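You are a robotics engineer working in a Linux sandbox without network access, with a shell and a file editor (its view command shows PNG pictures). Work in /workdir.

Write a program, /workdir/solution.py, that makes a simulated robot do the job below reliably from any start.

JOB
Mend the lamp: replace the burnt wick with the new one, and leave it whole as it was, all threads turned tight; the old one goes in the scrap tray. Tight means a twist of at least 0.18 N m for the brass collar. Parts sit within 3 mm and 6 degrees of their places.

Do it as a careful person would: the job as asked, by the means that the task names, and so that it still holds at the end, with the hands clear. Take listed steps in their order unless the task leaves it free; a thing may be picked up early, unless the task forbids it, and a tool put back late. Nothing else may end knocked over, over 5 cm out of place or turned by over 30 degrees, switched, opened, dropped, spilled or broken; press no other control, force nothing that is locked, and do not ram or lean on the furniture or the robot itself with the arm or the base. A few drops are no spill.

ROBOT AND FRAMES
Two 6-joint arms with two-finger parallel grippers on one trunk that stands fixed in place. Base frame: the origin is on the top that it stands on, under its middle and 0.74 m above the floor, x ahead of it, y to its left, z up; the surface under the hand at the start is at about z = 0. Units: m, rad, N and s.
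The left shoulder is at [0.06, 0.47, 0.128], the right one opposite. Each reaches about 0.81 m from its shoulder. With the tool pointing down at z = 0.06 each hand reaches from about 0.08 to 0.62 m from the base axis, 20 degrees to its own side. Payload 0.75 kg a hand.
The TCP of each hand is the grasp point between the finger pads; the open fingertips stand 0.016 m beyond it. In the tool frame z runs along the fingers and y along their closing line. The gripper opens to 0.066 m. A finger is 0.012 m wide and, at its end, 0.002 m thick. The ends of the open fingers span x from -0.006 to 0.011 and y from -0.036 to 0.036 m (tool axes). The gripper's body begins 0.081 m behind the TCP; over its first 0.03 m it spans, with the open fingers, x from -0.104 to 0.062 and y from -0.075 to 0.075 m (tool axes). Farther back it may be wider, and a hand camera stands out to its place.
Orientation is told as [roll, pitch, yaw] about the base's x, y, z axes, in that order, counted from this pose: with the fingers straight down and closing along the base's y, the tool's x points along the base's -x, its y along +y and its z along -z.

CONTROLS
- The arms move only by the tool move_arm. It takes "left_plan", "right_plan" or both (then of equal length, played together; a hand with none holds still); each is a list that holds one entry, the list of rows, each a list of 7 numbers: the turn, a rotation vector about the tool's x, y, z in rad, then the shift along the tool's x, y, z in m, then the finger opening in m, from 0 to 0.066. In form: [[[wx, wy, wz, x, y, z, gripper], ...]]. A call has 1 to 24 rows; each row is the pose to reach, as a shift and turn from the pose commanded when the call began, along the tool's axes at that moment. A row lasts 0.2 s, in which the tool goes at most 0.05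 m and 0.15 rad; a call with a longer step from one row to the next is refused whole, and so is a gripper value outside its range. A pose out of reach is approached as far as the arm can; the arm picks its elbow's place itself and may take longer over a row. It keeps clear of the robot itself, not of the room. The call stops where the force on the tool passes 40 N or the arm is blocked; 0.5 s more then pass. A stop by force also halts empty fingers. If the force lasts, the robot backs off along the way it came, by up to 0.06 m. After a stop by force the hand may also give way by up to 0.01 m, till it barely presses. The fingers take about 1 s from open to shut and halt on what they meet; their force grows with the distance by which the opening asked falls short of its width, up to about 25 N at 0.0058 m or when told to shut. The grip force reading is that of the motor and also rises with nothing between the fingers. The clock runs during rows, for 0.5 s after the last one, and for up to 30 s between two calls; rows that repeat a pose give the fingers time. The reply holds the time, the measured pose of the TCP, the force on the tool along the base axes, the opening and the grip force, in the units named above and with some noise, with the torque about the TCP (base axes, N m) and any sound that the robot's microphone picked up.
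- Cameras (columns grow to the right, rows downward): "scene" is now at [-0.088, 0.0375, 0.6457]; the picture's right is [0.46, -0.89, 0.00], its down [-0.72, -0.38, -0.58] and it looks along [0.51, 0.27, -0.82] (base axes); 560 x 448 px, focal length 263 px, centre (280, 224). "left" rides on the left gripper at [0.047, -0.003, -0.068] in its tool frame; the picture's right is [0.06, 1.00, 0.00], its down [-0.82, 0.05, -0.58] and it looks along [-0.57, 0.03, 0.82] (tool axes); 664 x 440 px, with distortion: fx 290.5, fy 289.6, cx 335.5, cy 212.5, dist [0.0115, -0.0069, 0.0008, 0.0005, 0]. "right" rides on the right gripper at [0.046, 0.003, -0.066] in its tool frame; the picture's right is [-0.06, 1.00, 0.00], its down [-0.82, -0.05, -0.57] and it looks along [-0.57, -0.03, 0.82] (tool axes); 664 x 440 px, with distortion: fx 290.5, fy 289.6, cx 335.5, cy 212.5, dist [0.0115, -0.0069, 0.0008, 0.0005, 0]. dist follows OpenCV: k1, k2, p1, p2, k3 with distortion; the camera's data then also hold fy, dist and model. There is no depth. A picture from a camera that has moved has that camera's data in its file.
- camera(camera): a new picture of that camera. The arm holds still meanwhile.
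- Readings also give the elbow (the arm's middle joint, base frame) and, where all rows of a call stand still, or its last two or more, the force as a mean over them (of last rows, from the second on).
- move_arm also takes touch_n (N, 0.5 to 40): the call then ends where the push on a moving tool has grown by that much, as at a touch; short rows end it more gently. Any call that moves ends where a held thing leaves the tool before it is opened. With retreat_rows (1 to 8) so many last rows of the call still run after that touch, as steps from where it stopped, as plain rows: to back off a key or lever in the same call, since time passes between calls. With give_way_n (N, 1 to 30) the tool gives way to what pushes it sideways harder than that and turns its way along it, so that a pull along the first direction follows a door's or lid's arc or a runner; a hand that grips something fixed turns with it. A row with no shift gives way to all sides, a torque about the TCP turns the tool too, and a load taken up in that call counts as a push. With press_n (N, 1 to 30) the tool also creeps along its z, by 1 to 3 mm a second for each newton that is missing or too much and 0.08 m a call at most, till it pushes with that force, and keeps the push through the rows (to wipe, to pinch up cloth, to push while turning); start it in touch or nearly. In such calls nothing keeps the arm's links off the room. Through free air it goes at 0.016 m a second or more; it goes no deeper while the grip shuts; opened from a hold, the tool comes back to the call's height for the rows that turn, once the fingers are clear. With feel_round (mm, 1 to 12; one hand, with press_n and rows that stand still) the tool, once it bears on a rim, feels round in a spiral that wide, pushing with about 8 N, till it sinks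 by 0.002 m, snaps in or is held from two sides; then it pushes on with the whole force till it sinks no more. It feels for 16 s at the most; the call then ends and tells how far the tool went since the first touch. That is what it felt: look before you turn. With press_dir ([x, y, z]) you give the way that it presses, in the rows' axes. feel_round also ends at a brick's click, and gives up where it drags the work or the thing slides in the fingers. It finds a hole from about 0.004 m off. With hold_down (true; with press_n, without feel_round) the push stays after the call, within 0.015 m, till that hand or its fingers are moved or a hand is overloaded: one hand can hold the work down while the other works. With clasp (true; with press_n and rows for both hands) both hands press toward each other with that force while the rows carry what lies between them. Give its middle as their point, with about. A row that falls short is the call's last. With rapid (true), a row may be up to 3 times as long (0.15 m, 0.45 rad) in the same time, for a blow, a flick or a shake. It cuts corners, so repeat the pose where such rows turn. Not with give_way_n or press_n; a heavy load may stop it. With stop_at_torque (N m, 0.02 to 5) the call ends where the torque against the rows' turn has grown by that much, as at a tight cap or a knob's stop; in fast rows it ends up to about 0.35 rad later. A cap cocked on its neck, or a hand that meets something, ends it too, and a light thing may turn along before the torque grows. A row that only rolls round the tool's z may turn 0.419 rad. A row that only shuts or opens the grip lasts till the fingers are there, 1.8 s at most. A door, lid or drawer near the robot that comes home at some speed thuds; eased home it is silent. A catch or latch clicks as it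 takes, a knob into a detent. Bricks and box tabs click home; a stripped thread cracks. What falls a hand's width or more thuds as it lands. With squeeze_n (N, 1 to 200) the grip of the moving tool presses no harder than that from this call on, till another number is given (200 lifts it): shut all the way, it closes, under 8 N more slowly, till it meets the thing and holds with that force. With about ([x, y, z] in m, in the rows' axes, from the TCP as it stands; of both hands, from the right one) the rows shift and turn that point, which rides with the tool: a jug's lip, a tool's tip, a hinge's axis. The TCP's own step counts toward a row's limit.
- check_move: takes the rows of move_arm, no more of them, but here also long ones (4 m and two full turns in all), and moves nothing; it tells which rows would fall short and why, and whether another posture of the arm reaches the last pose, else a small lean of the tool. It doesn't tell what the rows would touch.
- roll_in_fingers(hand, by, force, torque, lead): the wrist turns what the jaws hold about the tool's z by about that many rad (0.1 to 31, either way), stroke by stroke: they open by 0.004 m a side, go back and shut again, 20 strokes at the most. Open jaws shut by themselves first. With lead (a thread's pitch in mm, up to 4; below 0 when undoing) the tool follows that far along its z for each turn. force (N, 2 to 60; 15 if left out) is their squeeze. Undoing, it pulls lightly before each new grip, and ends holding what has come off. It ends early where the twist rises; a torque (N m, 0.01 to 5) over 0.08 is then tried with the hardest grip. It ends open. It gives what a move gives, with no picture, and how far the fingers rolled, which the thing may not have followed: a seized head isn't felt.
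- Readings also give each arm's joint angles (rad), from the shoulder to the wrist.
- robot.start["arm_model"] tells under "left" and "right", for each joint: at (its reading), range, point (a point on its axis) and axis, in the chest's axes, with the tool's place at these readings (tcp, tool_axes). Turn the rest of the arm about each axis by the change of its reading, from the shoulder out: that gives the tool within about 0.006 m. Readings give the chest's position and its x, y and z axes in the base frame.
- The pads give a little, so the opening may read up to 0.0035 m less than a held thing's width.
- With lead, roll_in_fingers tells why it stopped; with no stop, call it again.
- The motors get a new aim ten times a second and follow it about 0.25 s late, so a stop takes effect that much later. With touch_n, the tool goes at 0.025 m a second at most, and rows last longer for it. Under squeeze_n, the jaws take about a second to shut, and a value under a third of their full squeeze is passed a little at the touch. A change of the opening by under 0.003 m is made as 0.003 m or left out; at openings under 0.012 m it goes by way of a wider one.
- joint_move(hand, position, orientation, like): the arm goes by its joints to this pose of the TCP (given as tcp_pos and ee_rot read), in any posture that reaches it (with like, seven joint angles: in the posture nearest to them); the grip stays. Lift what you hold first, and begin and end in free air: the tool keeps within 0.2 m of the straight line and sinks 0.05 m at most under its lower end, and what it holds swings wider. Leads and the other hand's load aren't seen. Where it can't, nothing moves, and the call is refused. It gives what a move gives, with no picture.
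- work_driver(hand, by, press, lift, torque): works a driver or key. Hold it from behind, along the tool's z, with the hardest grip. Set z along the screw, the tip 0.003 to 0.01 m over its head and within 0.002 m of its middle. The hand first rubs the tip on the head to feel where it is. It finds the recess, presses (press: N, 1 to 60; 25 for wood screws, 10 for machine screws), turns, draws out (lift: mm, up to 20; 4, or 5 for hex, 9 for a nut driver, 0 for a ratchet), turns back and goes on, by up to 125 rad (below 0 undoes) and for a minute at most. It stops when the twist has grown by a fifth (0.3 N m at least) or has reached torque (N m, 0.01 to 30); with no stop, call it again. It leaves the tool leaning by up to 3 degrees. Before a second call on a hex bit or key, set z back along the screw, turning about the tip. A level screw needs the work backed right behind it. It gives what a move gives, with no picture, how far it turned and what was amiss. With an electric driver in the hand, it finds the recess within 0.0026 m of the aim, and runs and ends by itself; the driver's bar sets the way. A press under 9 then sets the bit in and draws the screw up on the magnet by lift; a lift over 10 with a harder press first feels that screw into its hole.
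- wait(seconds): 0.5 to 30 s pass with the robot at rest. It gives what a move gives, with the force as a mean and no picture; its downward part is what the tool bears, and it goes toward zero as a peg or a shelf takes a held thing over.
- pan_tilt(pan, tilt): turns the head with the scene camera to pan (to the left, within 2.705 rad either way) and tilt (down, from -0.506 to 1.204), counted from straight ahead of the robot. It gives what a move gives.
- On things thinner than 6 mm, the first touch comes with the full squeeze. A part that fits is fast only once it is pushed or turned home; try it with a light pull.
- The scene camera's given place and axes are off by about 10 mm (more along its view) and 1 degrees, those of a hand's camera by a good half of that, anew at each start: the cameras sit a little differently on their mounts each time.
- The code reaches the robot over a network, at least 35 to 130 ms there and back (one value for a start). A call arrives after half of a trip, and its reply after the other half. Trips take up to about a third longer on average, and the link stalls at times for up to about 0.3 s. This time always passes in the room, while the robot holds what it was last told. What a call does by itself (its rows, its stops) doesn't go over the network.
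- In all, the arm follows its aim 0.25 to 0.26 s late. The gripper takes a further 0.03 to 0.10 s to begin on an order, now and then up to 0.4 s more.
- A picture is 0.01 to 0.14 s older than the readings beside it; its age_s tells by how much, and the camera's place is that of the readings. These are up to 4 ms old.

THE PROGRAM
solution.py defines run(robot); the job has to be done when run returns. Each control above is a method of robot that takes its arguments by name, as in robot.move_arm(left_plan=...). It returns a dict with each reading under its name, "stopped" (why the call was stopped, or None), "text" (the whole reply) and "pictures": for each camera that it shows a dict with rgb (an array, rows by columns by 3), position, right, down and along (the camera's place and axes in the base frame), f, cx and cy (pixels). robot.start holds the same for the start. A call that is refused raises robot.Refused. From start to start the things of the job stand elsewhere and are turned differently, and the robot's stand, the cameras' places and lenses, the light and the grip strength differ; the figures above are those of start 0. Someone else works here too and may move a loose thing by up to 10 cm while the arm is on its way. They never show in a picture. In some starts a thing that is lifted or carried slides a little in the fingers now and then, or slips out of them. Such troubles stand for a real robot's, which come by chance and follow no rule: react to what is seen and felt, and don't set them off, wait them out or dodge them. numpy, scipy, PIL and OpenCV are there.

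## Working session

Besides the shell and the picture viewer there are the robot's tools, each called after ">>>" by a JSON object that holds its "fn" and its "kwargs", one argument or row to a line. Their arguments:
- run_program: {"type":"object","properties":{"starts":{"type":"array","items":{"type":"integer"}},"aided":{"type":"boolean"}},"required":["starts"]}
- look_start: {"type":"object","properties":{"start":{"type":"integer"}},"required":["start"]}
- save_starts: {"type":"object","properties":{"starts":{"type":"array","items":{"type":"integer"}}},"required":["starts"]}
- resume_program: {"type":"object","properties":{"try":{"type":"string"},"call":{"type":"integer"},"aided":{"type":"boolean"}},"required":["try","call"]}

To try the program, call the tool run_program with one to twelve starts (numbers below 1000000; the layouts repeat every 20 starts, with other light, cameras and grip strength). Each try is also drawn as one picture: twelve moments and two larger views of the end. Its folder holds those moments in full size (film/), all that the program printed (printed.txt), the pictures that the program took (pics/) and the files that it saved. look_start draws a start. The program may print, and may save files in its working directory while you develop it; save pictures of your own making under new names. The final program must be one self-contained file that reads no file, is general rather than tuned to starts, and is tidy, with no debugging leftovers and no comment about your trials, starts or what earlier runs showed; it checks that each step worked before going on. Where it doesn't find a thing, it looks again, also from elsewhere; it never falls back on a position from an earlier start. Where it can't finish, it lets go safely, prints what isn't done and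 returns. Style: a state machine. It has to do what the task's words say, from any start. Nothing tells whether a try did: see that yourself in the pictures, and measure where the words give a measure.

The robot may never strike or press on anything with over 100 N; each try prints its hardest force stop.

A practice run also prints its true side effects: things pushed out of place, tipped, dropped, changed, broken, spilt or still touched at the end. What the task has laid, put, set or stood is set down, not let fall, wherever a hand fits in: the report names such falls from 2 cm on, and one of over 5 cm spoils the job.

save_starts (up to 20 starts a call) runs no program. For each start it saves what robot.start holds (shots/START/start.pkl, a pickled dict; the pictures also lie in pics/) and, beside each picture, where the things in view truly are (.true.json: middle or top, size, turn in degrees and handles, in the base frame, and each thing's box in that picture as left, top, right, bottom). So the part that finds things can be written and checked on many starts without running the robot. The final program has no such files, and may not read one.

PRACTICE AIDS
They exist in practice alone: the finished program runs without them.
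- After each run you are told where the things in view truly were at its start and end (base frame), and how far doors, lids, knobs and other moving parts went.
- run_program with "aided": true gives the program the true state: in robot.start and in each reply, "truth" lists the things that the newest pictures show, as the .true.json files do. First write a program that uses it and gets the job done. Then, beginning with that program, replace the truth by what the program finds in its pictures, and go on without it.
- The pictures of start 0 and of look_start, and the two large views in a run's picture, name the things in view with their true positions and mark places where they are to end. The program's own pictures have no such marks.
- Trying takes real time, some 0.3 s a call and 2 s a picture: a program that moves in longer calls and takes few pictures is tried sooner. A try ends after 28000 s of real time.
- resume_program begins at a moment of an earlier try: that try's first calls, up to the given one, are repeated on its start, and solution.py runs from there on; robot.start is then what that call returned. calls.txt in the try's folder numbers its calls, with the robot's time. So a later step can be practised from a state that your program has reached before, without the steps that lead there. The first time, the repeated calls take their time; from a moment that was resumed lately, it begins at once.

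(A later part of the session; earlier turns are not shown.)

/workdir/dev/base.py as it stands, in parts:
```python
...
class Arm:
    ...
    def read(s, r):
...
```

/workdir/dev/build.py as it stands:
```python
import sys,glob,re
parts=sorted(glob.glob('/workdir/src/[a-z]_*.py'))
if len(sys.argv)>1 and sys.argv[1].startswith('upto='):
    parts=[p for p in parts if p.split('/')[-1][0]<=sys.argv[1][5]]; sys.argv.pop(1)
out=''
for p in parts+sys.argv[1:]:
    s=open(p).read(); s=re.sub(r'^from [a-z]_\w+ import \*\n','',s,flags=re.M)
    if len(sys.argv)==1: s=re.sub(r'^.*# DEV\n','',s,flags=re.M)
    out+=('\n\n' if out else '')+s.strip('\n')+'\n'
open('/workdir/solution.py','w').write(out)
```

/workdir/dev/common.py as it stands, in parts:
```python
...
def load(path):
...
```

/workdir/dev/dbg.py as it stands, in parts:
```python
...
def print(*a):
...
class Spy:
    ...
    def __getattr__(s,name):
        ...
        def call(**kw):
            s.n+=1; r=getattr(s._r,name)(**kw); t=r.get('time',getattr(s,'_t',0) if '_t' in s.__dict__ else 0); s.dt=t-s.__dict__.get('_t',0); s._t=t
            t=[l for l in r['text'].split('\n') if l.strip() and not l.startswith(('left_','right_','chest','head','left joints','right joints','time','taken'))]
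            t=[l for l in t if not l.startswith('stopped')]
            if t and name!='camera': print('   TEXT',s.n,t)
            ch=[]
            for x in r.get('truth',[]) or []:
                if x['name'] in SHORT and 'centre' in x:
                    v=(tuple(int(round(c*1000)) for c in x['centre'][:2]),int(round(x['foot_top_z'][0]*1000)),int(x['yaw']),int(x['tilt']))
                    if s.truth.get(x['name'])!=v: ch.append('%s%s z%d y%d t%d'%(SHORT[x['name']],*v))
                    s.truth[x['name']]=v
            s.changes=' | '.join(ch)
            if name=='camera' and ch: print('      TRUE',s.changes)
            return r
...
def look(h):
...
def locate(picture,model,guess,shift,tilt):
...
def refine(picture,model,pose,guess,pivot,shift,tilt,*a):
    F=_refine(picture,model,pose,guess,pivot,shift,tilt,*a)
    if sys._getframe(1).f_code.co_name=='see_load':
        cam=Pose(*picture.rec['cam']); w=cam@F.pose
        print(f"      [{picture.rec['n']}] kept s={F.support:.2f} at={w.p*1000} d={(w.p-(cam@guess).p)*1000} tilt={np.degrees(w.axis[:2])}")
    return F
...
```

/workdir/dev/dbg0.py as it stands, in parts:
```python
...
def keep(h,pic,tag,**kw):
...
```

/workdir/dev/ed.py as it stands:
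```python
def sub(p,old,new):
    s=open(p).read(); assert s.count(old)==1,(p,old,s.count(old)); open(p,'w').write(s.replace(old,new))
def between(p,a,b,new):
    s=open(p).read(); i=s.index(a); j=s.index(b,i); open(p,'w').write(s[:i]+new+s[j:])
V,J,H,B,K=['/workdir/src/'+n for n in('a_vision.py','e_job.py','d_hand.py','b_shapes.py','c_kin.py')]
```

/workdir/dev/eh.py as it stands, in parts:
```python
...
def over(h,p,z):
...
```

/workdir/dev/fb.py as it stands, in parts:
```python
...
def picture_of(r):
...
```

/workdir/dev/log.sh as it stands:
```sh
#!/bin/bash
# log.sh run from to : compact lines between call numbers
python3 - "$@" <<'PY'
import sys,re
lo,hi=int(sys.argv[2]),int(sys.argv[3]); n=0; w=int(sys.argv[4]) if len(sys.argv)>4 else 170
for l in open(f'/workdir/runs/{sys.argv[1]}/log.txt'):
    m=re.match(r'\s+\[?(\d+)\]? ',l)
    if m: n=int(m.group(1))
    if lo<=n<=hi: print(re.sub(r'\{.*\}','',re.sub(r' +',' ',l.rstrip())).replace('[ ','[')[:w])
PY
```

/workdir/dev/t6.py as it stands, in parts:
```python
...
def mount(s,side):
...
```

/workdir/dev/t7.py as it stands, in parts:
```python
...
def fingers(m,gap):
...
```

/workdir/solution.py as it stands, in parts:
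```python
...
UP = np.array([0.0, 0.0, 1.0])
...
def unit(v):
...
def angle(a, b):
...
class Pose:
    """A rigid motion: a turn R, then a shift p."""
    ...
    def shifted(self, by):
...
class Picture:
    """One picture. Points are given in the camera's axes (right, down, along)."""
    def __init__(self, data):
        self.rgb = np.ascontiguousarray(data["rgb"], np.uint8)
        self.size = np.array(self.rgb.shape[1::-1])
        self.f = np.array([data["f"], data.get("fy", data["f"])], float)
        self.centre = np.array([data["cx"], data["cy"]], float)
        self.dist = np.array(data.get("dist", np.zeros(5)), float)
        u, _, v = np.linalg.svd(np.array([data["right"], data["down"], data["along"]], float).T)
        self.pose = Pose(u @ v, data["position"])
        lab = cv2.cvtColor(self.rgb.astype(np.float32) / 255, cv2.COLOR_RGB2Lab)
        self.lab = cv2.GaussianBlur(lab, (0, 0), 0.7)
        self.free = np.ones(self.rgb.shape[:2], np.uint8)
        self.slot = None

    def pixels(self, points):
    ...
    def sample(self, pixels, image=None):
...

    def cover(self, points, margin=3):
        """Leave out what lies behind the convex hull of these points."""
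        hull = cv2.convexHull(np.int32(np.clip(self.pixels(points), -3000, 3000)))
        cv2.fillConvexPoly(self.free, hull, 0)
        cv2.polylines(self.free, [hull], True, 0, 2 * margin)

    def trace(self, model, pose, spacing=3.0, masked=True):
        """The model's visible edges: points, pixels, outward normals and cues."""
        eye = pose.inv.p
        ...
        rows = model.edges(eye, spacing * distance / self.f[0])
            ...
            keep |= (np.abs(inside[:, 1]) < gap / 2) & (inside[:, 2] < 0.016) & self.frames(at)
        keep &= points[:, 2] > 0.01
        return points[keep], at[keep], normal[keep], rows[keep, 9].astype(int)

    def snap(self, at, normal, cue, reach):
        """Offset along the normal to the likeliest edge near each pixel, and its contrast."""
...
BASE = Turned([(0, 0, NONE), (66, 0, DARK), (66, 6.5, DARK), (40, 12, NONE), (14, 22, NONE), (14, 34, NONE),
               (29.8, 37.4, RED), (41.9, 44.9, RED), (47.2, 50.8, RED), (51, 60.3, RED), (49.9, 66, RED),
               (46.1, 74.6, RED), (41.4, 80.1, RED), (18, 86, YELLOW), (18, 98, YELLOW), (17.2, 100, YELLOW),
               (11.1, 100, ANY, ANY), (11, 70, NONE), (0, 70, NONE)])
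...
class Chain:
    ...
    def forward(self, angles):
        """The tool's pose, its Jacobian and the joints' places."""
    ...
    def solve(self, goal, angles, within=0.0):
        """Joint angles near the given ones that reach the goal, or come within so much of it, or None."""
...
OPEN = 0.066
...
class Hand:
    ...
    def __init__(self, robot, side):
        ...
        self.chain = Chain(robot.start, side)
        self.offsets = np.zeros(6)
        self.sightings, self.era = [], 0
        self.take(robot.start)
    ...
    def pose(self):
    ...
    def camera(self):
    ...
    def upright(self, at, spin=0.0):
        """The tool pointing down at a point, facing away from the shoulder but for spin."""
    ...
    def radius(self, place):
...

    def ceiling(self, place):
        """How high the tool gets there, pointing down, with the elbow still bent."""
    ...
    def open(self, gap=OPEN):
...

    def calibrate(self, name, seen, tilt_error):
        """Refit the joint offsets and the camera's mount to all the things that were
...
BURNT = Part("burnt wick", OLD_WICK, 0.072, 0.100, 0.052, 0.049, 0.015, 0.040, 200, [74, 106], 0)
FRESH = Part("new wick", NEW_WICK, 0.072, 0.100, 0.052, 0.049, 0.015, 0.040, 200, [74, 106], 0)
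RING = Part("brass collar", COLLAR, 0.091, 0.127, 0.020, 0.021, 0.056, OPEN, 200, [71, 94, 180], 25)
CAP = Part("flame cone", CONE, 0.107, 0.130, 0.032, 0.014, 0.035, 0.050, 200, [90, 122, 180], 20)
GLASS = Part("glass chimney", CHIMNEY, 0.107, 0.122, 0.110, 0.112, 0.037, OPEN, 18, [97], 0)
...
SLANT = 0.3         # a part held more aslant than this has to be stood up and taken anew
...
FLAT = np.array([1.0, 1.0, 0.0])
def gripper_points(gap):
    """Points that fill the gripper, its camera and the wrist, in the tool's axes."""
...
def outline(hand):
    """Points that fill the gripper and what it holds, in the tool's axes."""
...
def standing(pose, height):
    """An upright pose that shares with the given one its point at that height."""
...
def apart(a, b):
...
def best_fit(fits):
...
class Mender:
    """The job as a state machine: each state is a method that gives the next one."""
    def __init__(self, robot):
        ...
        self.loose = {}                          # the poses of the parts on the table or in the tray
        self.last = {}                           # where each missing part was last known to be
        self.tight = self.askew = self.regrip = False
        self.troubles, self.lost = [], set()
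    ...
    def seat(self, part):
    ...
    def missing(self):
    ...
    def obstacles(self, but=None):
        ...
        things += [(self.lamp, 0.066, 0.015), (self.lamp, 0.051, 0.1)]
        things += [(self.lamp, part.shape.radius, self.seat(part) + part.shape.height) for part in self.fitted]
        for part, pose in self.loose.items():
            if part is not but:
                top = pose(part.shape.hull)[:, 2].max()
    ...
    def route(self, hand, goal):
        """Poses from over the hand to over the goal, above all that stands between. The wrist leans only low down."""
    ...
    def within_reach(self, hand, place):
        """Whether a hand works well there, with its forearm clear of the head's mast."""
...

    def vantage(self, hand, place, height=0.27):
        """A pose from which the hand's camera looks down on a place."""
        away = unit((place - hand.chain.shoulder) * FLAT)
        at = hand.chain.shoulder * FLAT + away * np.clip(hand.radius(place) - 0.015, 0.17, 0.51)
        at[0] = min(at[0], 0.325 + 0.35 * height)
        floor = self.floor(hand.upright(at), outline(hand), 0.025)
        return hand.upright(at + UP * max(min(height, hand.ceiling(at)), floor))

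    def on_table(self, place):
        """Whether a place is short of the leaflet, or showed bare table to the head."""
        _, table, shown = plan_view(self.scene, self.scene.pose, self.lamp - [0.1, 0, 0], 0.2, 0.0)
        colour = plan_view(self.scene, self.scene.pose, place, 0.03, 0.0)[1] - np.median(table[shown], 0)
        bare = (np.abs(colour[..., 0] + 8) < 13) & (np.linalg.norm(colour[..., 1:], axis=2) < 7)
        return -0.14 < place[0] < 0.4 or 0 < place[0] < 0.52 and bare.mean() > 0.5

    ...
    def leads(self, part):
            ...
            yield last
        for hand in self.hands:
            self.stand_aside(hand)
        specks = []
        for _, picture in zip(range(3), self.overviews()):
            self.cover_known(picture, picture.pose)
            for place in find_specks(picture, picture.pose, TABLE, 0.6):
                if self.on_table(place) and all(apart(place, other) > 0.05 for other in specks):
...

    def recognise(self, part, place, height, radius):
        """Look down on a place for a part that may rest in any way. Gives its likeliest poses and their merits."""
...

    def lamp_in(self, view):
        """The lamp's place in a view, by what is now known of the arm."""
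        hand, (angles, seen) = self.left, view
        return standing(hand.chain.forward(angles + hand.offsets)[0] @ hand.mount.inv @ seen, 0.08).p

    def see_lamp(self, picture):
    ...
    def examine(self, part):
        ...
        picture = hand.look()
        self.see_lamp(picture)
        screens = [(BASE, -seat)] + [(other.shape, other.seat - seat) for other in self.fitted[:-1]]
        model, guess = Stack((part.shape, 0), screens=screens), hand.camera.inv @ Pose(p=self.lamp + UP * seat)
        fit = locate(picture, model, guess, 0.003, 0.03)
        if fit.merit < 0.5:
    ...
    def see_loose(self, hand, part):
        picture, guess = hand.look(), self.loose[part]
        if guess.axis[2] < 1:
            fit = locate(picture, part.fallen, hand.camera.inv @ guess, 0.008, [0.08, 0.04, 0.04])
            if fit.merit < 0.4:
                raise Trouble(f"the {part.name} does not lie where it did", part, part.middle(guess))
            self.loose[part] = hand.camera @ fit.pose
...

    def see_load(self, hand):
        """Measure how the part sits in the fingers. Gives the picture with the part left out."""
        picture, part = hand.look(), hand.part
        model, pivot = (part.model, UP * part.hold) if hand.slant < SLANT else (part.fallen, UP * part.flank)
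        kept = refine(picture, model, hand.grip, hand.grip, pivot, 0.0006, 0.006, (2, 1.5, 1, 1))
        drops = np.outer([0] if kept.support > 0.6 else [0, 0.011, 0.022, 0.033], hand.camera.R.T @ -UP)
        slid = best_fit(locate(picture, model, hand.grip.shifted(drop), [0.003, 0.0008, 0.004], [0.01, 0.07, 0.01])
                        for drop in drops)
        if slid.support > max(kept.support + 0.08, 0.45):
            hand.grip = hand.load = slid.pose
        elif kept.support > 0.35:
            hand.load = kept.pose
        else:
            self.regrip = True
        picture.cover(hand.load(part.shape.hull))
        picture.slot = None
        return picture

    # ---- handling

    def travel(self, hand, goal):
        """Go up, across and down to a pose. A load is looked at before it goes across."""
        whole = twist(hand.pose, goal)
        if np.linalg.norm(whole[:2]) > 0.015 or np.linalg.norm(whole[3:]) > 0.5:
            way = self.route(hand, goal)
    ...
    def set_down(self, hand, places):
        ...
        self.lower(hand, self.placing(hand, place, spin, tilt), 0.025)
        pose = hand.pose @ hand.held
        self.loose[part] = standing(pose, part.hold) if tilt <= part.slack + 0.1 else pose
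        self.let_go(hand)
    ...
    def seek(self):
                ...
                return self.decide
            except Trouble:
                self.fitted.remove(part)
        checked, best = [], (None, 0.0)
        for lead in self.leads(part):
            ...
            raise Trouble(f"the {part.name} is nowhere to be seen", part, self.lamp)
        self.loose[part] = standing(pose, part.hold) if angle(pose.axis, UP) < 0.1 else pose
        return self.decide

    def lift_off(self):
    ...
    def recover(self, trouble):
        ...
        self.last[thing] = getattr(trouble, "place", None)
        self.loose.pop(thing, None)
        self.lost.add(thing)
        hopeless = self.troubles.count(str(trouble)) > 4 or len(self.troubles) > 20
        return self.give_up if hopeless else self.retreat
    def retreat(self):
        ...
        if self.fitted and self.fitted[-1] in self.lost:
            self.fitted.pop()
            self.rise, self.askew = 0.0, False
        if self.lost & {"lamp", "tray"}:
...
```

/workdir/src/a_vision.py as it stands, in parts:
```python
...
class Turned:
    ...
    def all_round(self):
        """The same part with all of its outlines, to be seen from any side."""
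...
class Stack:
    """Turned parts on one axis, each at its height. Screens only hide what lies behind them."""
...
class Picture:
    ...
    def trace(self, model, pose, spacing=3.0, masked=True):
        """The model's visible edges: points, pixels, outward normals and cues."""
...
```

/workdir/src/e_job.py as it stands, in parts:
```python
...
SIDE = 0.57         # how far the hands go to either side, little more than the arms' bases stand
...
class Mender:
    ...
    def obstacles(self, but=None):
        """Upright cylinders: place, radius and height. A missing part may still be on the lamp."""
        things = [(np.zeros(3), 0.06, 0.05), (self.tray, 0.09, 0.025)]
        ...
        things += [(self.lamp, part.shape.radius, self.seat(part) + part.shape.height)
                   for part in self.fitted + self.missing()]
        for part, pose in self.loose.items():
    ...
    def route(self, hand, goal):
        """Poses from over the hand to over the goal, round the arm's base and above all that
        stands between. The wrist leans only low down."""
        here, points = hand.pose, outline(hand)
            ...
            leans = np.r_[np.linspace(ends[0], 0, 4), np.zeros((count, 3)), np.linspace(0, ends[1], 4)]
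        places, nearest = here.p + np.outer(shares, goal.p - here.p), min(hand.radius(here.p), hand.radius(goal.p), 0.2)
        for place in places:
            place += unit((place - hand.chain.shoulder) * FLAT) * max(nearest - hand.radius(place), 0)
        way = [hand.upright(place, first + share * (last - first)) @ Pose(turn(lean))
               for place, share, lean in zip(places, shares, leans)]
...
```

```bash
cd /workdir/dev && cat > e11.py <<'E'
from ed import *
sub(V,'''        self.slot = None
''','''        self.glare = cv2.erode(np.float32(self.rgb.min(2) > 240), np.ones((7, 7), np.uint8))
        self.slot = None
''')
sub(V,'''        keep &= points[:, 2] > 0.01
''','''        keep &= points[:, 2] > 0.01
        if masked and keep.any():
            keep &= self.sample(at[None], self.glare)[0] < 0.5
''')
sub(V,'''    def cover(self, points, margin=3):''','''    def blind_to(self, shape):
        """Glass does not show in a picture that is washed out."""
        return shape.clear and self.glare.mean() > 0.3

    def cover(self, points, margin=3):''')
sub(J,'''        self.last = {}                           #''','''        self.released = {}                       # the arm's angles and the part as held, where each was let go
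        self.last = {}                           #''')
sub(J,'''    def lamp_in(self, view):
        """The lamp's place in a view, by what is now known of the arm."""
        hand, (angles, seen) = self.left, view
        return standing(hand.chain.forward(angles + hand.offsets)[0] @ hand.mount.inv @ seen, 0.08).p
''','''    def lamp_in(self, view):
        return standing(self.left.recall(*view), 0.08).p
''')
sub(H,'''    def calibrate(self, name''','''    def recall(self, angles, seen):
        """The pose of what the camera saw at those joint angles, by what is now known of the arm."""
        return self.chain.forward(angles + self.offsets)[0] @ self.mount.inv @ seen

    def calibrate(self, name''')
sub(J,'''        self.see_lamp(picture)
        screens = [(BASE, -seat)]''','''        self.see_lamp(picture)
        if picture.blind_to(part.shape):
            return Pose(p=self.lamp + UP * seat)
        screens = [(BASE, -seat)]''')
sub(J,'''        picture, guess = hand.look(), self.loose[part]
''','''        picture, guess = hand.look(), self.loose[part]
        if picture.blind_to(part.shape) and (hand, part) in self.released:
            self.loose[part] = standing(hand.recall(*self.released[hand, part]), part.hold)
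            return self.loose[part]
''')
sub(J,'''        pose = hand.pose @ hand.held
        self.loose[part] = standing(pose, part.hold) if tilt''','''        pose, self.released[hand, part] = hand.pose @ hand.held, (hand.angles, hand.load)
        self.loose[part] = standing(pose, part.hold) if tilt''')
between(J,'    def see_load(','    # ---- handling','''    def see_load(self, hand):
        """Measure how the part sits in the fingers. Gives the picture with the part left out."""
        picture, part = hand.look(), hand.part
        if not picture.blind_to(part.shape):
            self.measure_grip(hand, picture)
        picture.cover(hand.load(part.shape.hull))
        picture.slot = None
        return picture

    def measure_grip(self, hand, picture):
        part = hand.part
        model, pivot = (part.model, UP * part.hold) if hand.slant < SLANT else (part.fallen, UP * part.flank)
        kept = refine(picture, model, hand.grip, hand.grip, pivot, 0.0006, 0.006, (2, 1.5, 1, 1))
        drops = np.outer([0] if kept.support > 0.6 else [0, 0.011, 0.022, 0.033], hand.camera.R.T @ -UP)
        slid = best_fit(locate(picture, model, hand.grip.shifted(drop), [0.003, 0.0008, 0.004], [0.01, 0.07, 0.01])
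                        for drop in drops)
        if slid.support > max(kept.support + 0.08, 0.45):
            hand.grip = hand.load = slid.pose
        elif kept.support > 0.35:
            hand.load = kept.pose
        else:
            self.regrip = True

''')
s=open(J).read().replace('(hand, part) in self.released','(hand.side, part) in self.released').replace('self.released[hand, part]','self.released[hand.side, part]'); open(J,'w').write(s)
sub(J,'''        self.loose.pop(thing, None)
''','''        self.loose.pop(thing, None)
        self.released = {key: view for key, view in self.released.items() if thing not in key}
''')
sub('/workdir/dev/dbg.py',"co_name=='see_load'","co_name=='measure_grip'")
sub('/workdir/dev/dbg.py',"t=[l for l in t if not l.startswith('stopped')]","t=[l for l in t if not l.startswith(('stopped','stops so far'))]")
E
PYTHONPATH=. python3 e11.py && cd .. && python3 dev/build.py && awk 'length>120' solution.py; python3 dev/names.py; cat > dev/t55.py <<'E'
from fb import *
class R: start=pickle.load(open('/workdir/shots/99/start.pkl','rb'))
job=Mender(R); job.lamp=np.array([.295,.05,0]); job.tray=np.array([.255,.36,0]); job.fitted=[BURNT,RING,CAP]; job.scene=Picture(R.start['pictures']['scene'])
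bad=0;n=0;worst=1;ymax=0
rng=np.random.default_rng(0)
P=[p for p in np.c_[rng.uniform(-.14,.45,700),rng.uniform(-.6,.6,700),np.zeros(700)] if job.on_table(p)]
for p in P:
    nearer=job.left.radius(p)<job.right.radius(p); hand=job.left if nearer or job.within_reach(job.left,p) else job.right
    goal=job.vantage(hand,p,rng.choice([.27,.12,.19])); ang=hand.angles; n+=1
    for w in job.route(hand,goal)+[goal]:
        ang=hand.chain.solve(w,ang,0.012)
        if ang is None: bad+=1; print('unreach',(p*100).round(),(w.p*100).round(),end='; '); break
        pts=w(gripper_points(OPEN)); worst=min(worst,np.hypot(*pts.T[:2]).min()); ymax=max(ymax,np.abs(pts[:,1]).max())
    else: hand.angles=ang
print(); print(n,bad,'nearest to mast',worst,'ymax',ymax)
E
cd dev && python3 t55.py | cut -c1-1500; cd .. && python3 dev/build.py dev/dbg.py
```

```text
UNDEFINED self in top
UNDEFINED part in top
unused: []
unreach [-13. -12.   0.] [ -6. -46.  21.]; unreach [34. -0.  0.] [ 13. -37.  27.]; unreach [-9. 59.  0.] [-11.  47.  24.]; unreach [-13. -50.   0.] [-10. -47.  27.]; unreach [-13. -58.   0.] [-13. -46.  25.]; unreach [-10.  44.   0.] [-10.  47.  25.]; unreach [-10.  46.   0.] [-10.  48.  19.]; unreach [-7. 49.  0.] [-10.  47.  27.]; unreach [-11.  49.   0.] [-10.  47.  17.]; unreach [-13. -60.   0.] [-13. -48.  17.]; unreach [ -3. -57.   0.] [ -9. -47.  22.]; unreach [37. 26.  0.] [37.  9. 27.]; unreach [ 1. 25.  0.] [35.  8. 27.]; unreach [-6. 22.  0.] [35.  7. 27.]; unreach [26. 41.  0.] [36.  9. 27.]; unreach [28.  9.  0.] [35.  7. 27.]; unreach [9. 2. 0.] [35.  7. 27.]; unreach [40. 47.  0.] [37.  9. 27.]; unreach [20. 41.  0.] [36.  9. 27.]; unreach [44.  3.  0.] [39.  8. 24.]; unreach [20. 42.  0.] [36.  9. 27.]; unreach [44. 10.  0.] [37.  8. 27.]; unreach [21. 32.  0.] [36.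  9. 27.]; unreach [-3.  6.  0.] [35.  7. 27.]; unreach [26. 51.  0.] [37.  9. 27.]; unreach [20. 32.  0.] [36.  9. 27.]; unreach [22. 32.  0.] [36.  9. 27.]; unreach [43.  6.  0.] [37.  8. 27.]; unreach [-4. 56.  0.] [36.  9. 27.]; unreach [ 9. 17.  0.] [35.  7. 27.]; unreach [-10.  49.   0.] [35.  8. 27.]; unreach [9. 8. 0.] [35.  7. 27.]; unreach [14. -5.  0.] [35.  7. 27.]; unreach [40. 12.  0.] [38.  9. 26.]; unreach [-10.  -2.   0.] [ -9. -45.  24.]; unreach [-10.  13.   0.] [35.  7. 27.]; unreach [15. 36.  0.] [36.  9. 27.]; unreach [-4. 41.  0.] [35.  8. 27.]; unreach [13. 25.  0.] [35.  8. 
620 238 nearest to mast 0.033412629159714775 ymax 0.7498525442312568
```

```bash
cd /workdir/dev && cat > e12.py <<'E'
from ed import *
between(J,'    def vantage(','    def on_table(','''    def vantage(self, hand, place, height=0.27):
        """A pose from which the hand's camera looks down on a place. It is drawn
        back from the mast, the leaflet, the walls and what is too tall to reach over."""
        x, y, _ = place - hand.chain.shoulder
        bearing = np.clip(np.arctan2(y * hand.outward, x), -2.0, 0.55)
        for radius in np.linspace(np.clip(hand.radius(place) - 0.015, 0.17, 0.51), 0.17, 35):
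            at = hand.around(radius, bearing)
            at = np.clip(at, [-0.1, -SIDE, 0], [0.325 + 0.35 * height, SIDE, 0])
            floor = self.floor(hand.upright(at), outline(hand), 0.025)
            if np.linalg.norm(at) > 0.18 and floor < hand.ceiling(at):
                break
        return hand.upright(at + UP * max(min(height, hand.ceiling(at)), floor))

''')
sub(J,'''            at = hand.around(radius, bearing)
            at = np.clip(at, [''','''            at = np.clip(hand.around(radius, bearing), [''')
sub(H,'''    def ceiling(self, place):''','''    def around(self, radius, bearing):
        """The place on the table at that distance from the shoulder and that far outward from straight ahead."""
        shoulder = self.chain.shoulder
        return np.r_[shoulder[:2] + radius * np.array([np.cos(bearing), self.outward * np.sin(bearing)]), 0]

    def ceiling(self, place):''')
sub(H,'''        self.offsets = np.zeros(6)
''','''        self.outward = np.sign(self.chain.shoulder[1])
        self.offsets = np.zeros(6)
''')
between(J,'''        for hand in self.hands:
            side = np.sign(''','    def recognise(','''        for hand in self.hands:
            for radius, bearing in ((0.33, 0.2), (0.33, -0.4), (0.33, -1.1), (0.2, -1.7), (0.2, -0.8), (0.2, 0.2),
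                                    (0.46, -0.7), (0.46, -1.15), (0.33, -1.7)):
                yield hand.around(radius, bearing)

''')
between(J,'        places, nearest = here.p','        way = [hand.upright(place, first','''        places = here.p + np.outer(shares, goal.p - here.p)
        for centre, berth in ((np.zeros(3), 0.18), (hand.chain.shoulder, 0.2)):
            berth = min(berth, apart(here.p, centre), apart(goal.p, centre))
            for place in places:
                place += unit((place - centre) * FLAT) * max(berth - apart(place, centre), 0)
''')
sub(J,'''round the arm's base and above all that
        stands between.''','''round the mast and the arm's base and
        above all that stands between.''')
sub(J,'for part in self.fitted + self.missing()]','for part in self.fitted + [part for part in self.missing() if part is self.unsure]]')
sub(J,'''        things += [(self.lamp, part.shape.radius, self.seat(part) + part.shape.height)
                   for part in self.fitted + [part for part in self.missing() if part is self.unsure]]
''','''        mounted = self.fitted + [part for part in self.missing() if part is self.unsure]
        things += [(self.lamp, part.shape.radius, self.seat(part) + part.shape.height) for part in mounted]
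''')
sub(J,' A missing part may still be on the lamp."""','"""')
sub(J,'''        self.tight = self.askew''','''        self.unsure = None                       # a missing part that may yet sit on the lamp, unseen
        self.tight = self.askew''')
sub(J,'''            except Trouble:
                self.fitted.remove(part)
''','''            except Trouble:
                self.unsure = self.fitted.pop()
''')
sub(J,'''        self.loose[part] = standing(pose, part.hold) if angle(pose.axis, UP) < 0.1 else pose
''','''        self.loose[part] = standing(pose, part.hold) if angle(pose.axis, UP) < 0.1 else pose
        self.unsure = None
''')
sub(J,'''            self.fitted.pop()
            self.rise, self.askew = 0.0, False''','''            self.unsure, self.rise, self.askew = self.fitted.pop(), 0.0, False''')
sub('t55.py',"bad=0;","job.unsure=GLASS; bad=0;")
E
PYTHONPATH=. python3 e12.py && python3 t55.py | cut -c1-900; cd .. && python3 dev/build.py && awk 'length>120' solution.py; python3 dev/names.py; python3 dev/build.py dev/dbg.py && cat >> solution.py <<'E'
def begin(robot):
    s0=pickle.load(open('/workdir/shots/99/start.pkl','rb'))
    for k in ('arm_model','chest axes','chest position'): robot.start.setdefault(k,s0[k])
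    job=Mender(Spy(robot,43))
    job.scene=Picture(s0['pictures']['scene'])
    job.lamp=np.array([.295,.05,0]); job.tray=np.array([.255,.36,0])
    job.fitted=[BURNT,RING]; job.loose={GLASS:Pose(p=[.284,.194,0]),FRESH:Pose(p=[.315,-.063,0])}
    job.last[CAP]=job.left.pose.p
    job.left.open()
    return job
E
```

```text
620 0 nearest to mast 0.05177764379969605 ymax 0.6880860823223793
UNDEFINED self in top
UNDEFINED part in top
unused: []
```

>>> {"fn": "resume_program", "kwargs": {
  "try": "039_start99",
  "call": 43,
  "aided": true
}}

```text
start 99: the program ran to its end; ended at 654 s after 428 calls; force stops 0; side effects: none; picture: runs/046_start99/film.png
truly, at the start (base frame, m): new wick middle [0.315, -0.063, 0.034], turned 20.0 degrees; flame cone middle [0.295, 0.05, 0.124], turned -90.0 degrees; glass chimney middle [0.295, 0.05, 0.174], turned -90.0 degrees; brass collar middle [0.295, 0.05, 0.105], turned -90.0 degrees; burnt wick middle [0.295, 0.05, 0.106], turned -90.0 degrees; lamp scrap top [0.255, 0.36, 0.004], turned -90.0 degrees; oil lamp base middle [0.295, 0.05, 0.05], turned -90.0 degrees; leaflet middle [0.518, 0.173, 0.133], turned -83.0 degrees; scrap tray middle [0.255, 0.36, 0.011], turned -90.0 degrees; wick holder middle [0.235, -0.25, 0.017], turned -90.0 degrees
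truly, at the end (base frame, m): flame cone middle [0.294, 0.05, 0.124], turned 18.0 degrees; glass chimney middle [0.294, 0.051, 0.174], turned -91.0 degrees; brass collar middle [0.295, 0.05, 0.105], turned 7.0 degrees; burnt wick middle [0.251, 0.358, 0.038], turned -38.0 degrees; lamp scrap top [0.255, 0.36, 0.004], turned -90.0 degrees; scrap tray middle [0.255, 0.36, 0.011], turned -90.0 degrees; wick holder middle [0.235, -0.25, 0.017], turned -90.0 degrees; leaflet middle [0.518, 0.173, 0.133], turned -83.0 degrees; oil lamp base middle [0.295, 0.05, 0.05], turned -89.0 degrees
TROUBLE 55 the flame cone does not lie where it did
TROUBLE 68 the flame cone does not lie where it did
The lamp is whole again with its new wick, and the burnt one is in the scrap tray.
```

```bash
cd /workdir && python3 dev/build.py dev/dbg.py; dev/log.sh 046_start99 46 80 120 | grep -v "travel n=1 " | cut -c1-118 | head -48
```

```text
 [46] CONE_ m=0.70 s=0.70 n=60 at=[148.2 190.4 12.2] d=[0.2 0.1 -0.6] tilt=[-55.2 -15.2]
 [46] CONE_ m=0.54 s=0.55 n=61 at=[122.0 188.3 8.7] d=[0.1 0.0 -0.6] tilt=[54.5 17.4]
 [46] CONE_ m=0.51 s=0.51 n=64 at=[121.9 189.5 13.0] d=[0.2 -0.1 -1.6] tilt=[54.9 16.2]
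 [46] CONE_ m=0.51 s=0.51 n=63 at=[125.2 206.9 24.4] d=[-0.2 0.2 1.2] tilt=[15.3 -55.1]
 47 l recognise.travel n=8 p=[128.9 199.8 118.7] ax=[-0.2 0.3] s=-0.01 gap=66.0 b=-1.3 tz=0.01
 [48] CONE_ m=0.65 s=0.66 n=110 at=[135.1 187.3 12.5] d=[0.4 0.7 1.5] tilt=[-55.4 -14.4]
 [48] CONE_ m=0.52 s=0.54 n=104 at=[110.8 180.6 9.5] d=[1.3 -4.7 -0.9] tilt=[55.7 13.3]
 [48] CONE_ m=0.64 s=0.66 n=110 at=[135.1 187.4 12.9] d=[0.1 -2.9 -6.3] tilt=[-55.4 -14.3]
 [48] CONE_ m=0.43 s=0.43 n=109 at=[113.1 200.6 15.2] d=[0.0 -0.1 -0.3] tilt=[12.0 -56.0]
STATE pick_up call 48
 49 l reach_for.travel n=24 p=[71.3 171.1 81.9] ax=[16.1 4.2] s=-1.03 gap=66.0 b=-1.8 tz=0.01
 50 l reach_for.travel n=3 p=[71.5 171.2 81.5] ax=[31.1 7.9] s=-0.80 gap=66.0 b=-0.7 tz=-0.06
 [52] CONE_ m=0.46 s=0.55 n=169 at=[130.3 170.3 23.0] d=[-4.8 -17.0 10.5] tilt=[-55.1 -14.2]
 53 l reach_for.travel n=4 p=[90.6 160.4 81.7] ax=[21.9 5.8] s=-1.01 gap=66.0 b=-1.2 tz=0.02
 [55] CONE_ m=0.38 s=0.41 n=136 at=[130.7 178.4 22.0] d=[0.4 8.1 -1.0] tilt=[-55.1 -15.2]
TROUBLE 55 the flame cone does not lie where it did
STATE retreat call 55
STATE seek call 55
 56 l recognise.travel n=24 p=[111.0 180.9 271.4] ax=[0.1 -0.3] s=0.00 gap=66.0 b=-7.3 tz=-0.02
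 57 l recognise.travel n=3 p=[111.1 180.9 271.7] ax=[0.1 -0.4] s=0.00 gap=66.0 b=-7.9 tz=-0.01
 [59] CONE_ m=0.67 s=0.67 n=64 at=[149.6 188.2 14.4] d=[0.2 0.2 -0.6] tilt=[-55.1 -15.4]
 [59] CONE_ m=0.50 s=0.50 n=64 at=[126.6 199.1 19.6] d=[-0.1 0.1 0.8] tilt=[21.2 -53.1]
 [59] CONE_ m=0.51 s=0.51 n=65 at=[127.1 200.3 23.7] d=[-0.2 0.2 0.8] tilt=[17.9 -54.3]
 [59] CONE_ m=0.49 s=0.49 n=54 at=[138.7 196.7 22.4] d=[-0.0 -0.1 0.5] tilt=[-18.4 -43.6]
 60 l recognise.travel n=6 p=[128.1 198.5 121.3] ax=[-0.0 0.1] s=0.00 gap=66.0 b=-0.9 tz=0.02
 [61] CONE_ m=0.70 s=0.70 n=107 at=[135.1 186.6 11.0] d=[-0.2 -0.3 -0.5] tilt=[-55.7 -13.1]
 [61] CONE_ m=0.70 s=0.70 n=104 at=[135.2 186.8 11.4] d=[0.0 -0.2 -0.5] tilt=[-55.7 -13.2]
 [61] CONE_ m=0.51 s=0.53 n=106 at=[110.4 181.6 12.5] d=[1.6 -4.4 0.3] tilt=[56.0 11.9]
 [61] CONE_ m=0.48 s=0.48 n=87 at=[125.2 197.3 23.8] d=[-0.1 -0.2 -0.6] tilt=[-26.3 -40.6]
STATE pick_up call 61
 62 l reach_for.travel n=24 p=[72.5 170.2 80.5] ax=[16.3 3.8] s=-1.05 gap=66.0 b=-2.5 tz=0.01
 63 l reach_for.travel n=3 p=[72.7 169.7 79.5] ax=[31.4 7.2] s=-0.82 gap=66.0 b=-2.4 tz=-0.04
 [65] CONE_ m=0.46 s=0.56 n=170 at=[129.7 170.0 23.0] d=[-5.4 -16.6 12.0] tilt=[-55.1 -14.1]
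 66 l reach_for.travel n=3 p=[89.1 159.9 83.0] ax=[21.8 5.6] s=-0.99 gap=66.0 b=-7.3 tz=0.03
 [68] CONE_ m=0.40 s=0.42 n=136 at=[130.8 178.3 21.8] d=[1.1 8.3 -1.2] tilt=[-54.8 -16.1]
TROUBLE 68 the flame cone does not lie where it did
STATE retreat call 68
STATE seek call 68
 69 l recognise.travel n=24 p=[108.8 182.0 271.9] ax=[0.1 -0.1] s=0.00 gap=66.0 b=-7.2 tz=-0.01
 70 l recognise.travel n=3 p=[108.9 182.0 272.2] ax=[0.1 -0.1] s=0.00 gap=66.0 b=-7.0 tz=0.00
 [72] CONE_ m=0.52 s=0.52 n=65 at=[126.5 199.8 21.4] d=[-0.2 0.2 1.1] tilt=[19.7 -53.7]
 [72] CONE_ m=0.54 s=0.55 n=80 at=[146.0 196.1 13.4] d=[0.7 -0.9 -0.7] tilt=[-53.9 -19.5]
 [72] CONE_ m=0.45 s=0.45 n=80 at=[135.9 171.0 23.1] d=[-0.0 0.2 1.6] tilt=[-14.7 55.4]
 [72] CONE_ m=0.49 s=0.49 n=63 at=[126.1 203.9 23.9] d=[-0.3 0.3 1.5] tilt=[16.7 -54.8]
 73 l recognise.travel n=6 p=[127.9 205.2 118.1] ax=[-0.1 -0.0] s=-0.00 gap=66.0 b=-1.1 tz=0.00
 [75] CONE_ m=0.70 s=0.71 n=107 at=[135.2 187.1 12.5] d=[0.1 0.7 0.9] tilt=[-55.3 -14.7]
 [75] CONE_ m=0.66 s=0.66 n=107 at=[135.0 186.7 12.0] d=[-0.0 -0.2 -0.6] tilt=[-55.6 -13.7]
 [75] CONE_ m=0.52 s=0.53 n=104 at=[110.1 181.1 12.0] d=[1.3 -4.1 0.3] tilt=[56.1 11.5]
```

>>> {"fn": "run_program", "kwargs": {
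  "starts": [104],
  "aided": true
}}

```text
start 104: the program ran to its end; ended at 307 s after 192 calls; force stops 0; side effects: none; picture: runs/047_start104/film.png
truly, at the start (base frame, m): new wick middle [0.049, -0.126, 0.034], turned 144.0 degrees; flame cone middle [0.295, 0.05, 0.124], turned -90.0 degrees; glass chimney middle [0.295, 0.05, 0.174], turned -90.0 degrees; brass collar middle [0.295, 0.05, 0.105], turned -90.0 degrees; burnt wick middle [0.295, 0.05, 0.106], turned -90.0 degrees; lamp scrap top [0.255, 0.36, 0.004], turned -90.0 degrees; oil lamp base middle [0.295, 0.05, 0.05], turned -90.0 degrees; scrap tray middle [0.255, 0.36, 0.011], turned -90.0 degrees; wick holder middle [0.235, -0.25, 0.017], turned -90.0 degrees; leaflet middle [0.583, 0.171, 0.133], turned -88.0 degrees
truly, at the end (base frame, m): new wick middle [0.049, -0.126, 0.034], turned 144.0 degrees; flame cone middle [0.136, 0.192, 0.018], turned -103.0 degrees; glass chimney middle [0.29, 0.189, 0.068], turned -81.0 degrees; brass collar middle [0.136, 0.054, 0.014], turned -154.0 degrees; burnt wick middle [0.292, 0.054, 0.106], turned -92.0 degrees; lamp scrap top [0.255, 0.36, 0.004], turned -90.0 degrees; scrap tray middle [0.255, 0.36, 0.011], turned -90.0 degrees; wick holder middle [0.235, -0.25, 0.017], turned -90.0 degrees
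TROUBLE 146 the lamp is not where it was
TROUBLE 156 the lamp is not where it was
TROUBLE 165 the lamp is not where it was
TROUBLE 179 the lamp is not where it was
TROUBLE 187 the lamp is not where it was
Not done: the burnt wick is not in the scrap tray; the new wick has not been fitted; the brass collar has not been fitted; the flame cone has not been fitted; the glass chimney has not been fitted; the collar has not been tightened
```

```bash
cd /workdir && dev/log.sh 047_start104 141 157 125 | head -32; grep "BASE m=" runs/047_start104/log.txt | awk '{print substr($3,3)}' | tr '\n' ' '; cat > dev/ov.py <<'E'
from fb import *
ims=[]
for a in sys.argv[1:]:
    r=pickle.load(open(f'/workdir/runs/{a}.pkl','rb')); pic,cam=picture_of(r); pic.slot=Pose(*r['mount']),r['gap']
    im=cv2.resize(r['rgb'][...,::-1],None,fx=2,fy=2); G=globals(); pts=[]
    fit=max(r['fits'],key=lambda f:f[4])
    sh=lambda n:G[n.rstrip('_')].all_round() if n.endswith('_') else G[n]
    at=pic.trace(Stack(*[(sh(n),z) for n,z in fit[0]],screens=[(G[n],z) for n,z in fit[1]]),Pose(*fit[2]))[1]
    for p in at: cv2.circle(im,tuple(np.int32(p*2+.5)),1,(0,200,0),-1)
    c=np.clip(np.int32(at.mean(0)*2)-[220,180],0,[888,520]); ims.append(im[c[1]:c[1]+360,c[0]:c[0]+440])
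cv2.imwrite('/tmp/m.png',np.hstack(ims))
E
cd dev && python3 ov.py 047_start104/v146 047_start104/v156 046_start99/v055
```

```text
 141 l reach_for.travel n=6 p=[141.3 57.6 170.1] ax=[1.2 -5.3] s=-0.01 gap=66.1 b=-8.5 tz=0.00
 142 l reach_for.travel n=6 p=[304.1 55.9 191.5] ax=[-0.1 -0.0] s=-0.00 gap=66.1 b=-1.6 tz=0.01
 143 l reach_for.travel n=1 p=[300.7 52.8 190.0] ax=[0.2 0.1] s=0.00 gap=66.1 b=-0.6 tz=0.00
 [144] BASE m=0.54 s=0.54 n=187 at=[297.0 56.3 -0.2] d=[-3.9 -0.1 0.5] tilt=[0.1 0.1]
 [144] BASE m=0.54 s=0.54 n=188 at=[296.9 56.4 -0.7] d=[0.1 -0.1 0.6] tilt=[1.1 -0.4]
 [144] BASE m=0.19 s=0.31 n=24 at=[247.2 148.5 -0.3] d=[0.1 0.0 -0.2] tilt=[-0.4 0.7]
 [144] OLD_WICK m=0.65 s=0.65 n=102 at=[297.7 54.3 70.8] d=[-0.7 -1.6 -0.4] tilt=[-0.5 0.5]
 145 l reach_for.settle n=2 p=[298.7 52.4 162.5] ax=[-0.2 0.2] s=-0.00 gap=40.0 b=-2.1 tz=0.06
 [146] BASE m=0.44 s=0.44 n=200 at=[297.7 57.0 -0.2] d=[-1.5 1.0 0.0] tilt=[-0.2 0.1]
 [146] BASE m=0.43 s=0.44 n=201 at=[297.7 57.0 -0.1] d=[-0.1 0.3 -0.9] tilt=[-0.2 0.1]
 [146] BASE m=0.23 s=0.32 n=29 at=[248.4 149.0 -0.1] d=[-1.3 -0.7 0.0] tilt=[0.4 0.2]
TROUBLE 146 the lamp is not where it was
STATE retreat call 146
 147 l retreat.back_off n=1 p=[298.4 52.6 166.3] ax=[-0.2 0.2] s=-0.01 gap=40.0 b=-6.1 tz=-0.01
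 148 l stand_aside.travel n=1 p=[298.5 52.3 171.4] ax=[-0.1 0.1] s=-0.00 gap=66.1 b=-5.5 tz=0.01
 149 l stand_aside.travel n=17 p=[238.5 459.3 282.4] ax=[-0.0 -0.4] s=-0.00 gap=66.1 b=-7.5 tz=0.03
 150 l stand_aside.travel n=1 p=[240.2 460.2 279.8] ax=[0.1 0.1] s=-0.00 gap=66.1 b=0.3 tz=-0.03
STATE survey call 150
STATE lift_off call 151
 152 l reach_for.travel n=17 p=[294.1 55.4 188.6] ax=[0.0 0.0] s=-0.01 gap=66.1 b=-1.6 tz=0.01
 153 l reach_for.travel n=1 p=[299.0 54.3 190.7] ax=[0.0 0.0] s=-0.01 gap=66.1 b=-2.7 tz=0.00
 [154] BASE m=0.59 s=0.59 n=196 at=[297.8 56.4 0.5] d=[3.4 -0.2 0.5] tilt=[-0.2 0.2]
 [154] OLD_WICK m=0.64 s=0.65 n=107 at=[297.7 54.7 71.5] d=[0.2 -1.9 -0.5] tilt=[0.0 0.2]
 155 l reach_for.settle n=2 p=[299.7 53.7 161.3] ax=[0.1 0.1] s=0.00 gap=40.0 b=-0.6 tz=0.03
 [156] BASE m=0.44 s=0.44 n=200 at=[297.4 57.3 -0.9] d=[0.1 0.4 -1.4] tilt=[0.4 -0.1]
 [156] BASE m=0.44 s=0.44 n=200 at=[297.4 57.3 -0.9] d=[-0.0 0.0 -0.3] tilt=[0.4 -0.1]
 [156] BASE m=0.25 s=0.34 n=30 at=[249.1 149.3 0.1] d=[-0.3 -0.2 0.3] tilt=[-0.0 0.2]
TROUBLE 156 the lamp is not where it was
STATE retreat call 156
 157 l retreat.back_off n=1 p=[300.1 53.3 169.9] ax=[0.1 0.1] s=0.00 gap=40.0 b=-6.8 tz=0.02
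0.84 0.81 0.81 0.73 0.57 0.62 0.60 0.59 0.57 0.61 0.62 0.62 0.62 0.48 0.49 0.27 0.53 0.62 0.29 0.60 0.61 0.67 0.55 0.55 0.31 0.57 0.63 0.62 0.63 0.50 0.60 0.28 0.51 0.61 0.33 0.65 0.53 0.55 0.28 0.64 0.54 0.54 0.19 0.44 0.43 0.23 0.59 0.44 0.44 0.25 0.49 0.50 0.24 0.40 0.40 0.23 0.58 0.54 0.54 0.21 0.48 0.48 0.20 0.44 0.42 0.27 0.59 0.44 0.44 0.21 
```

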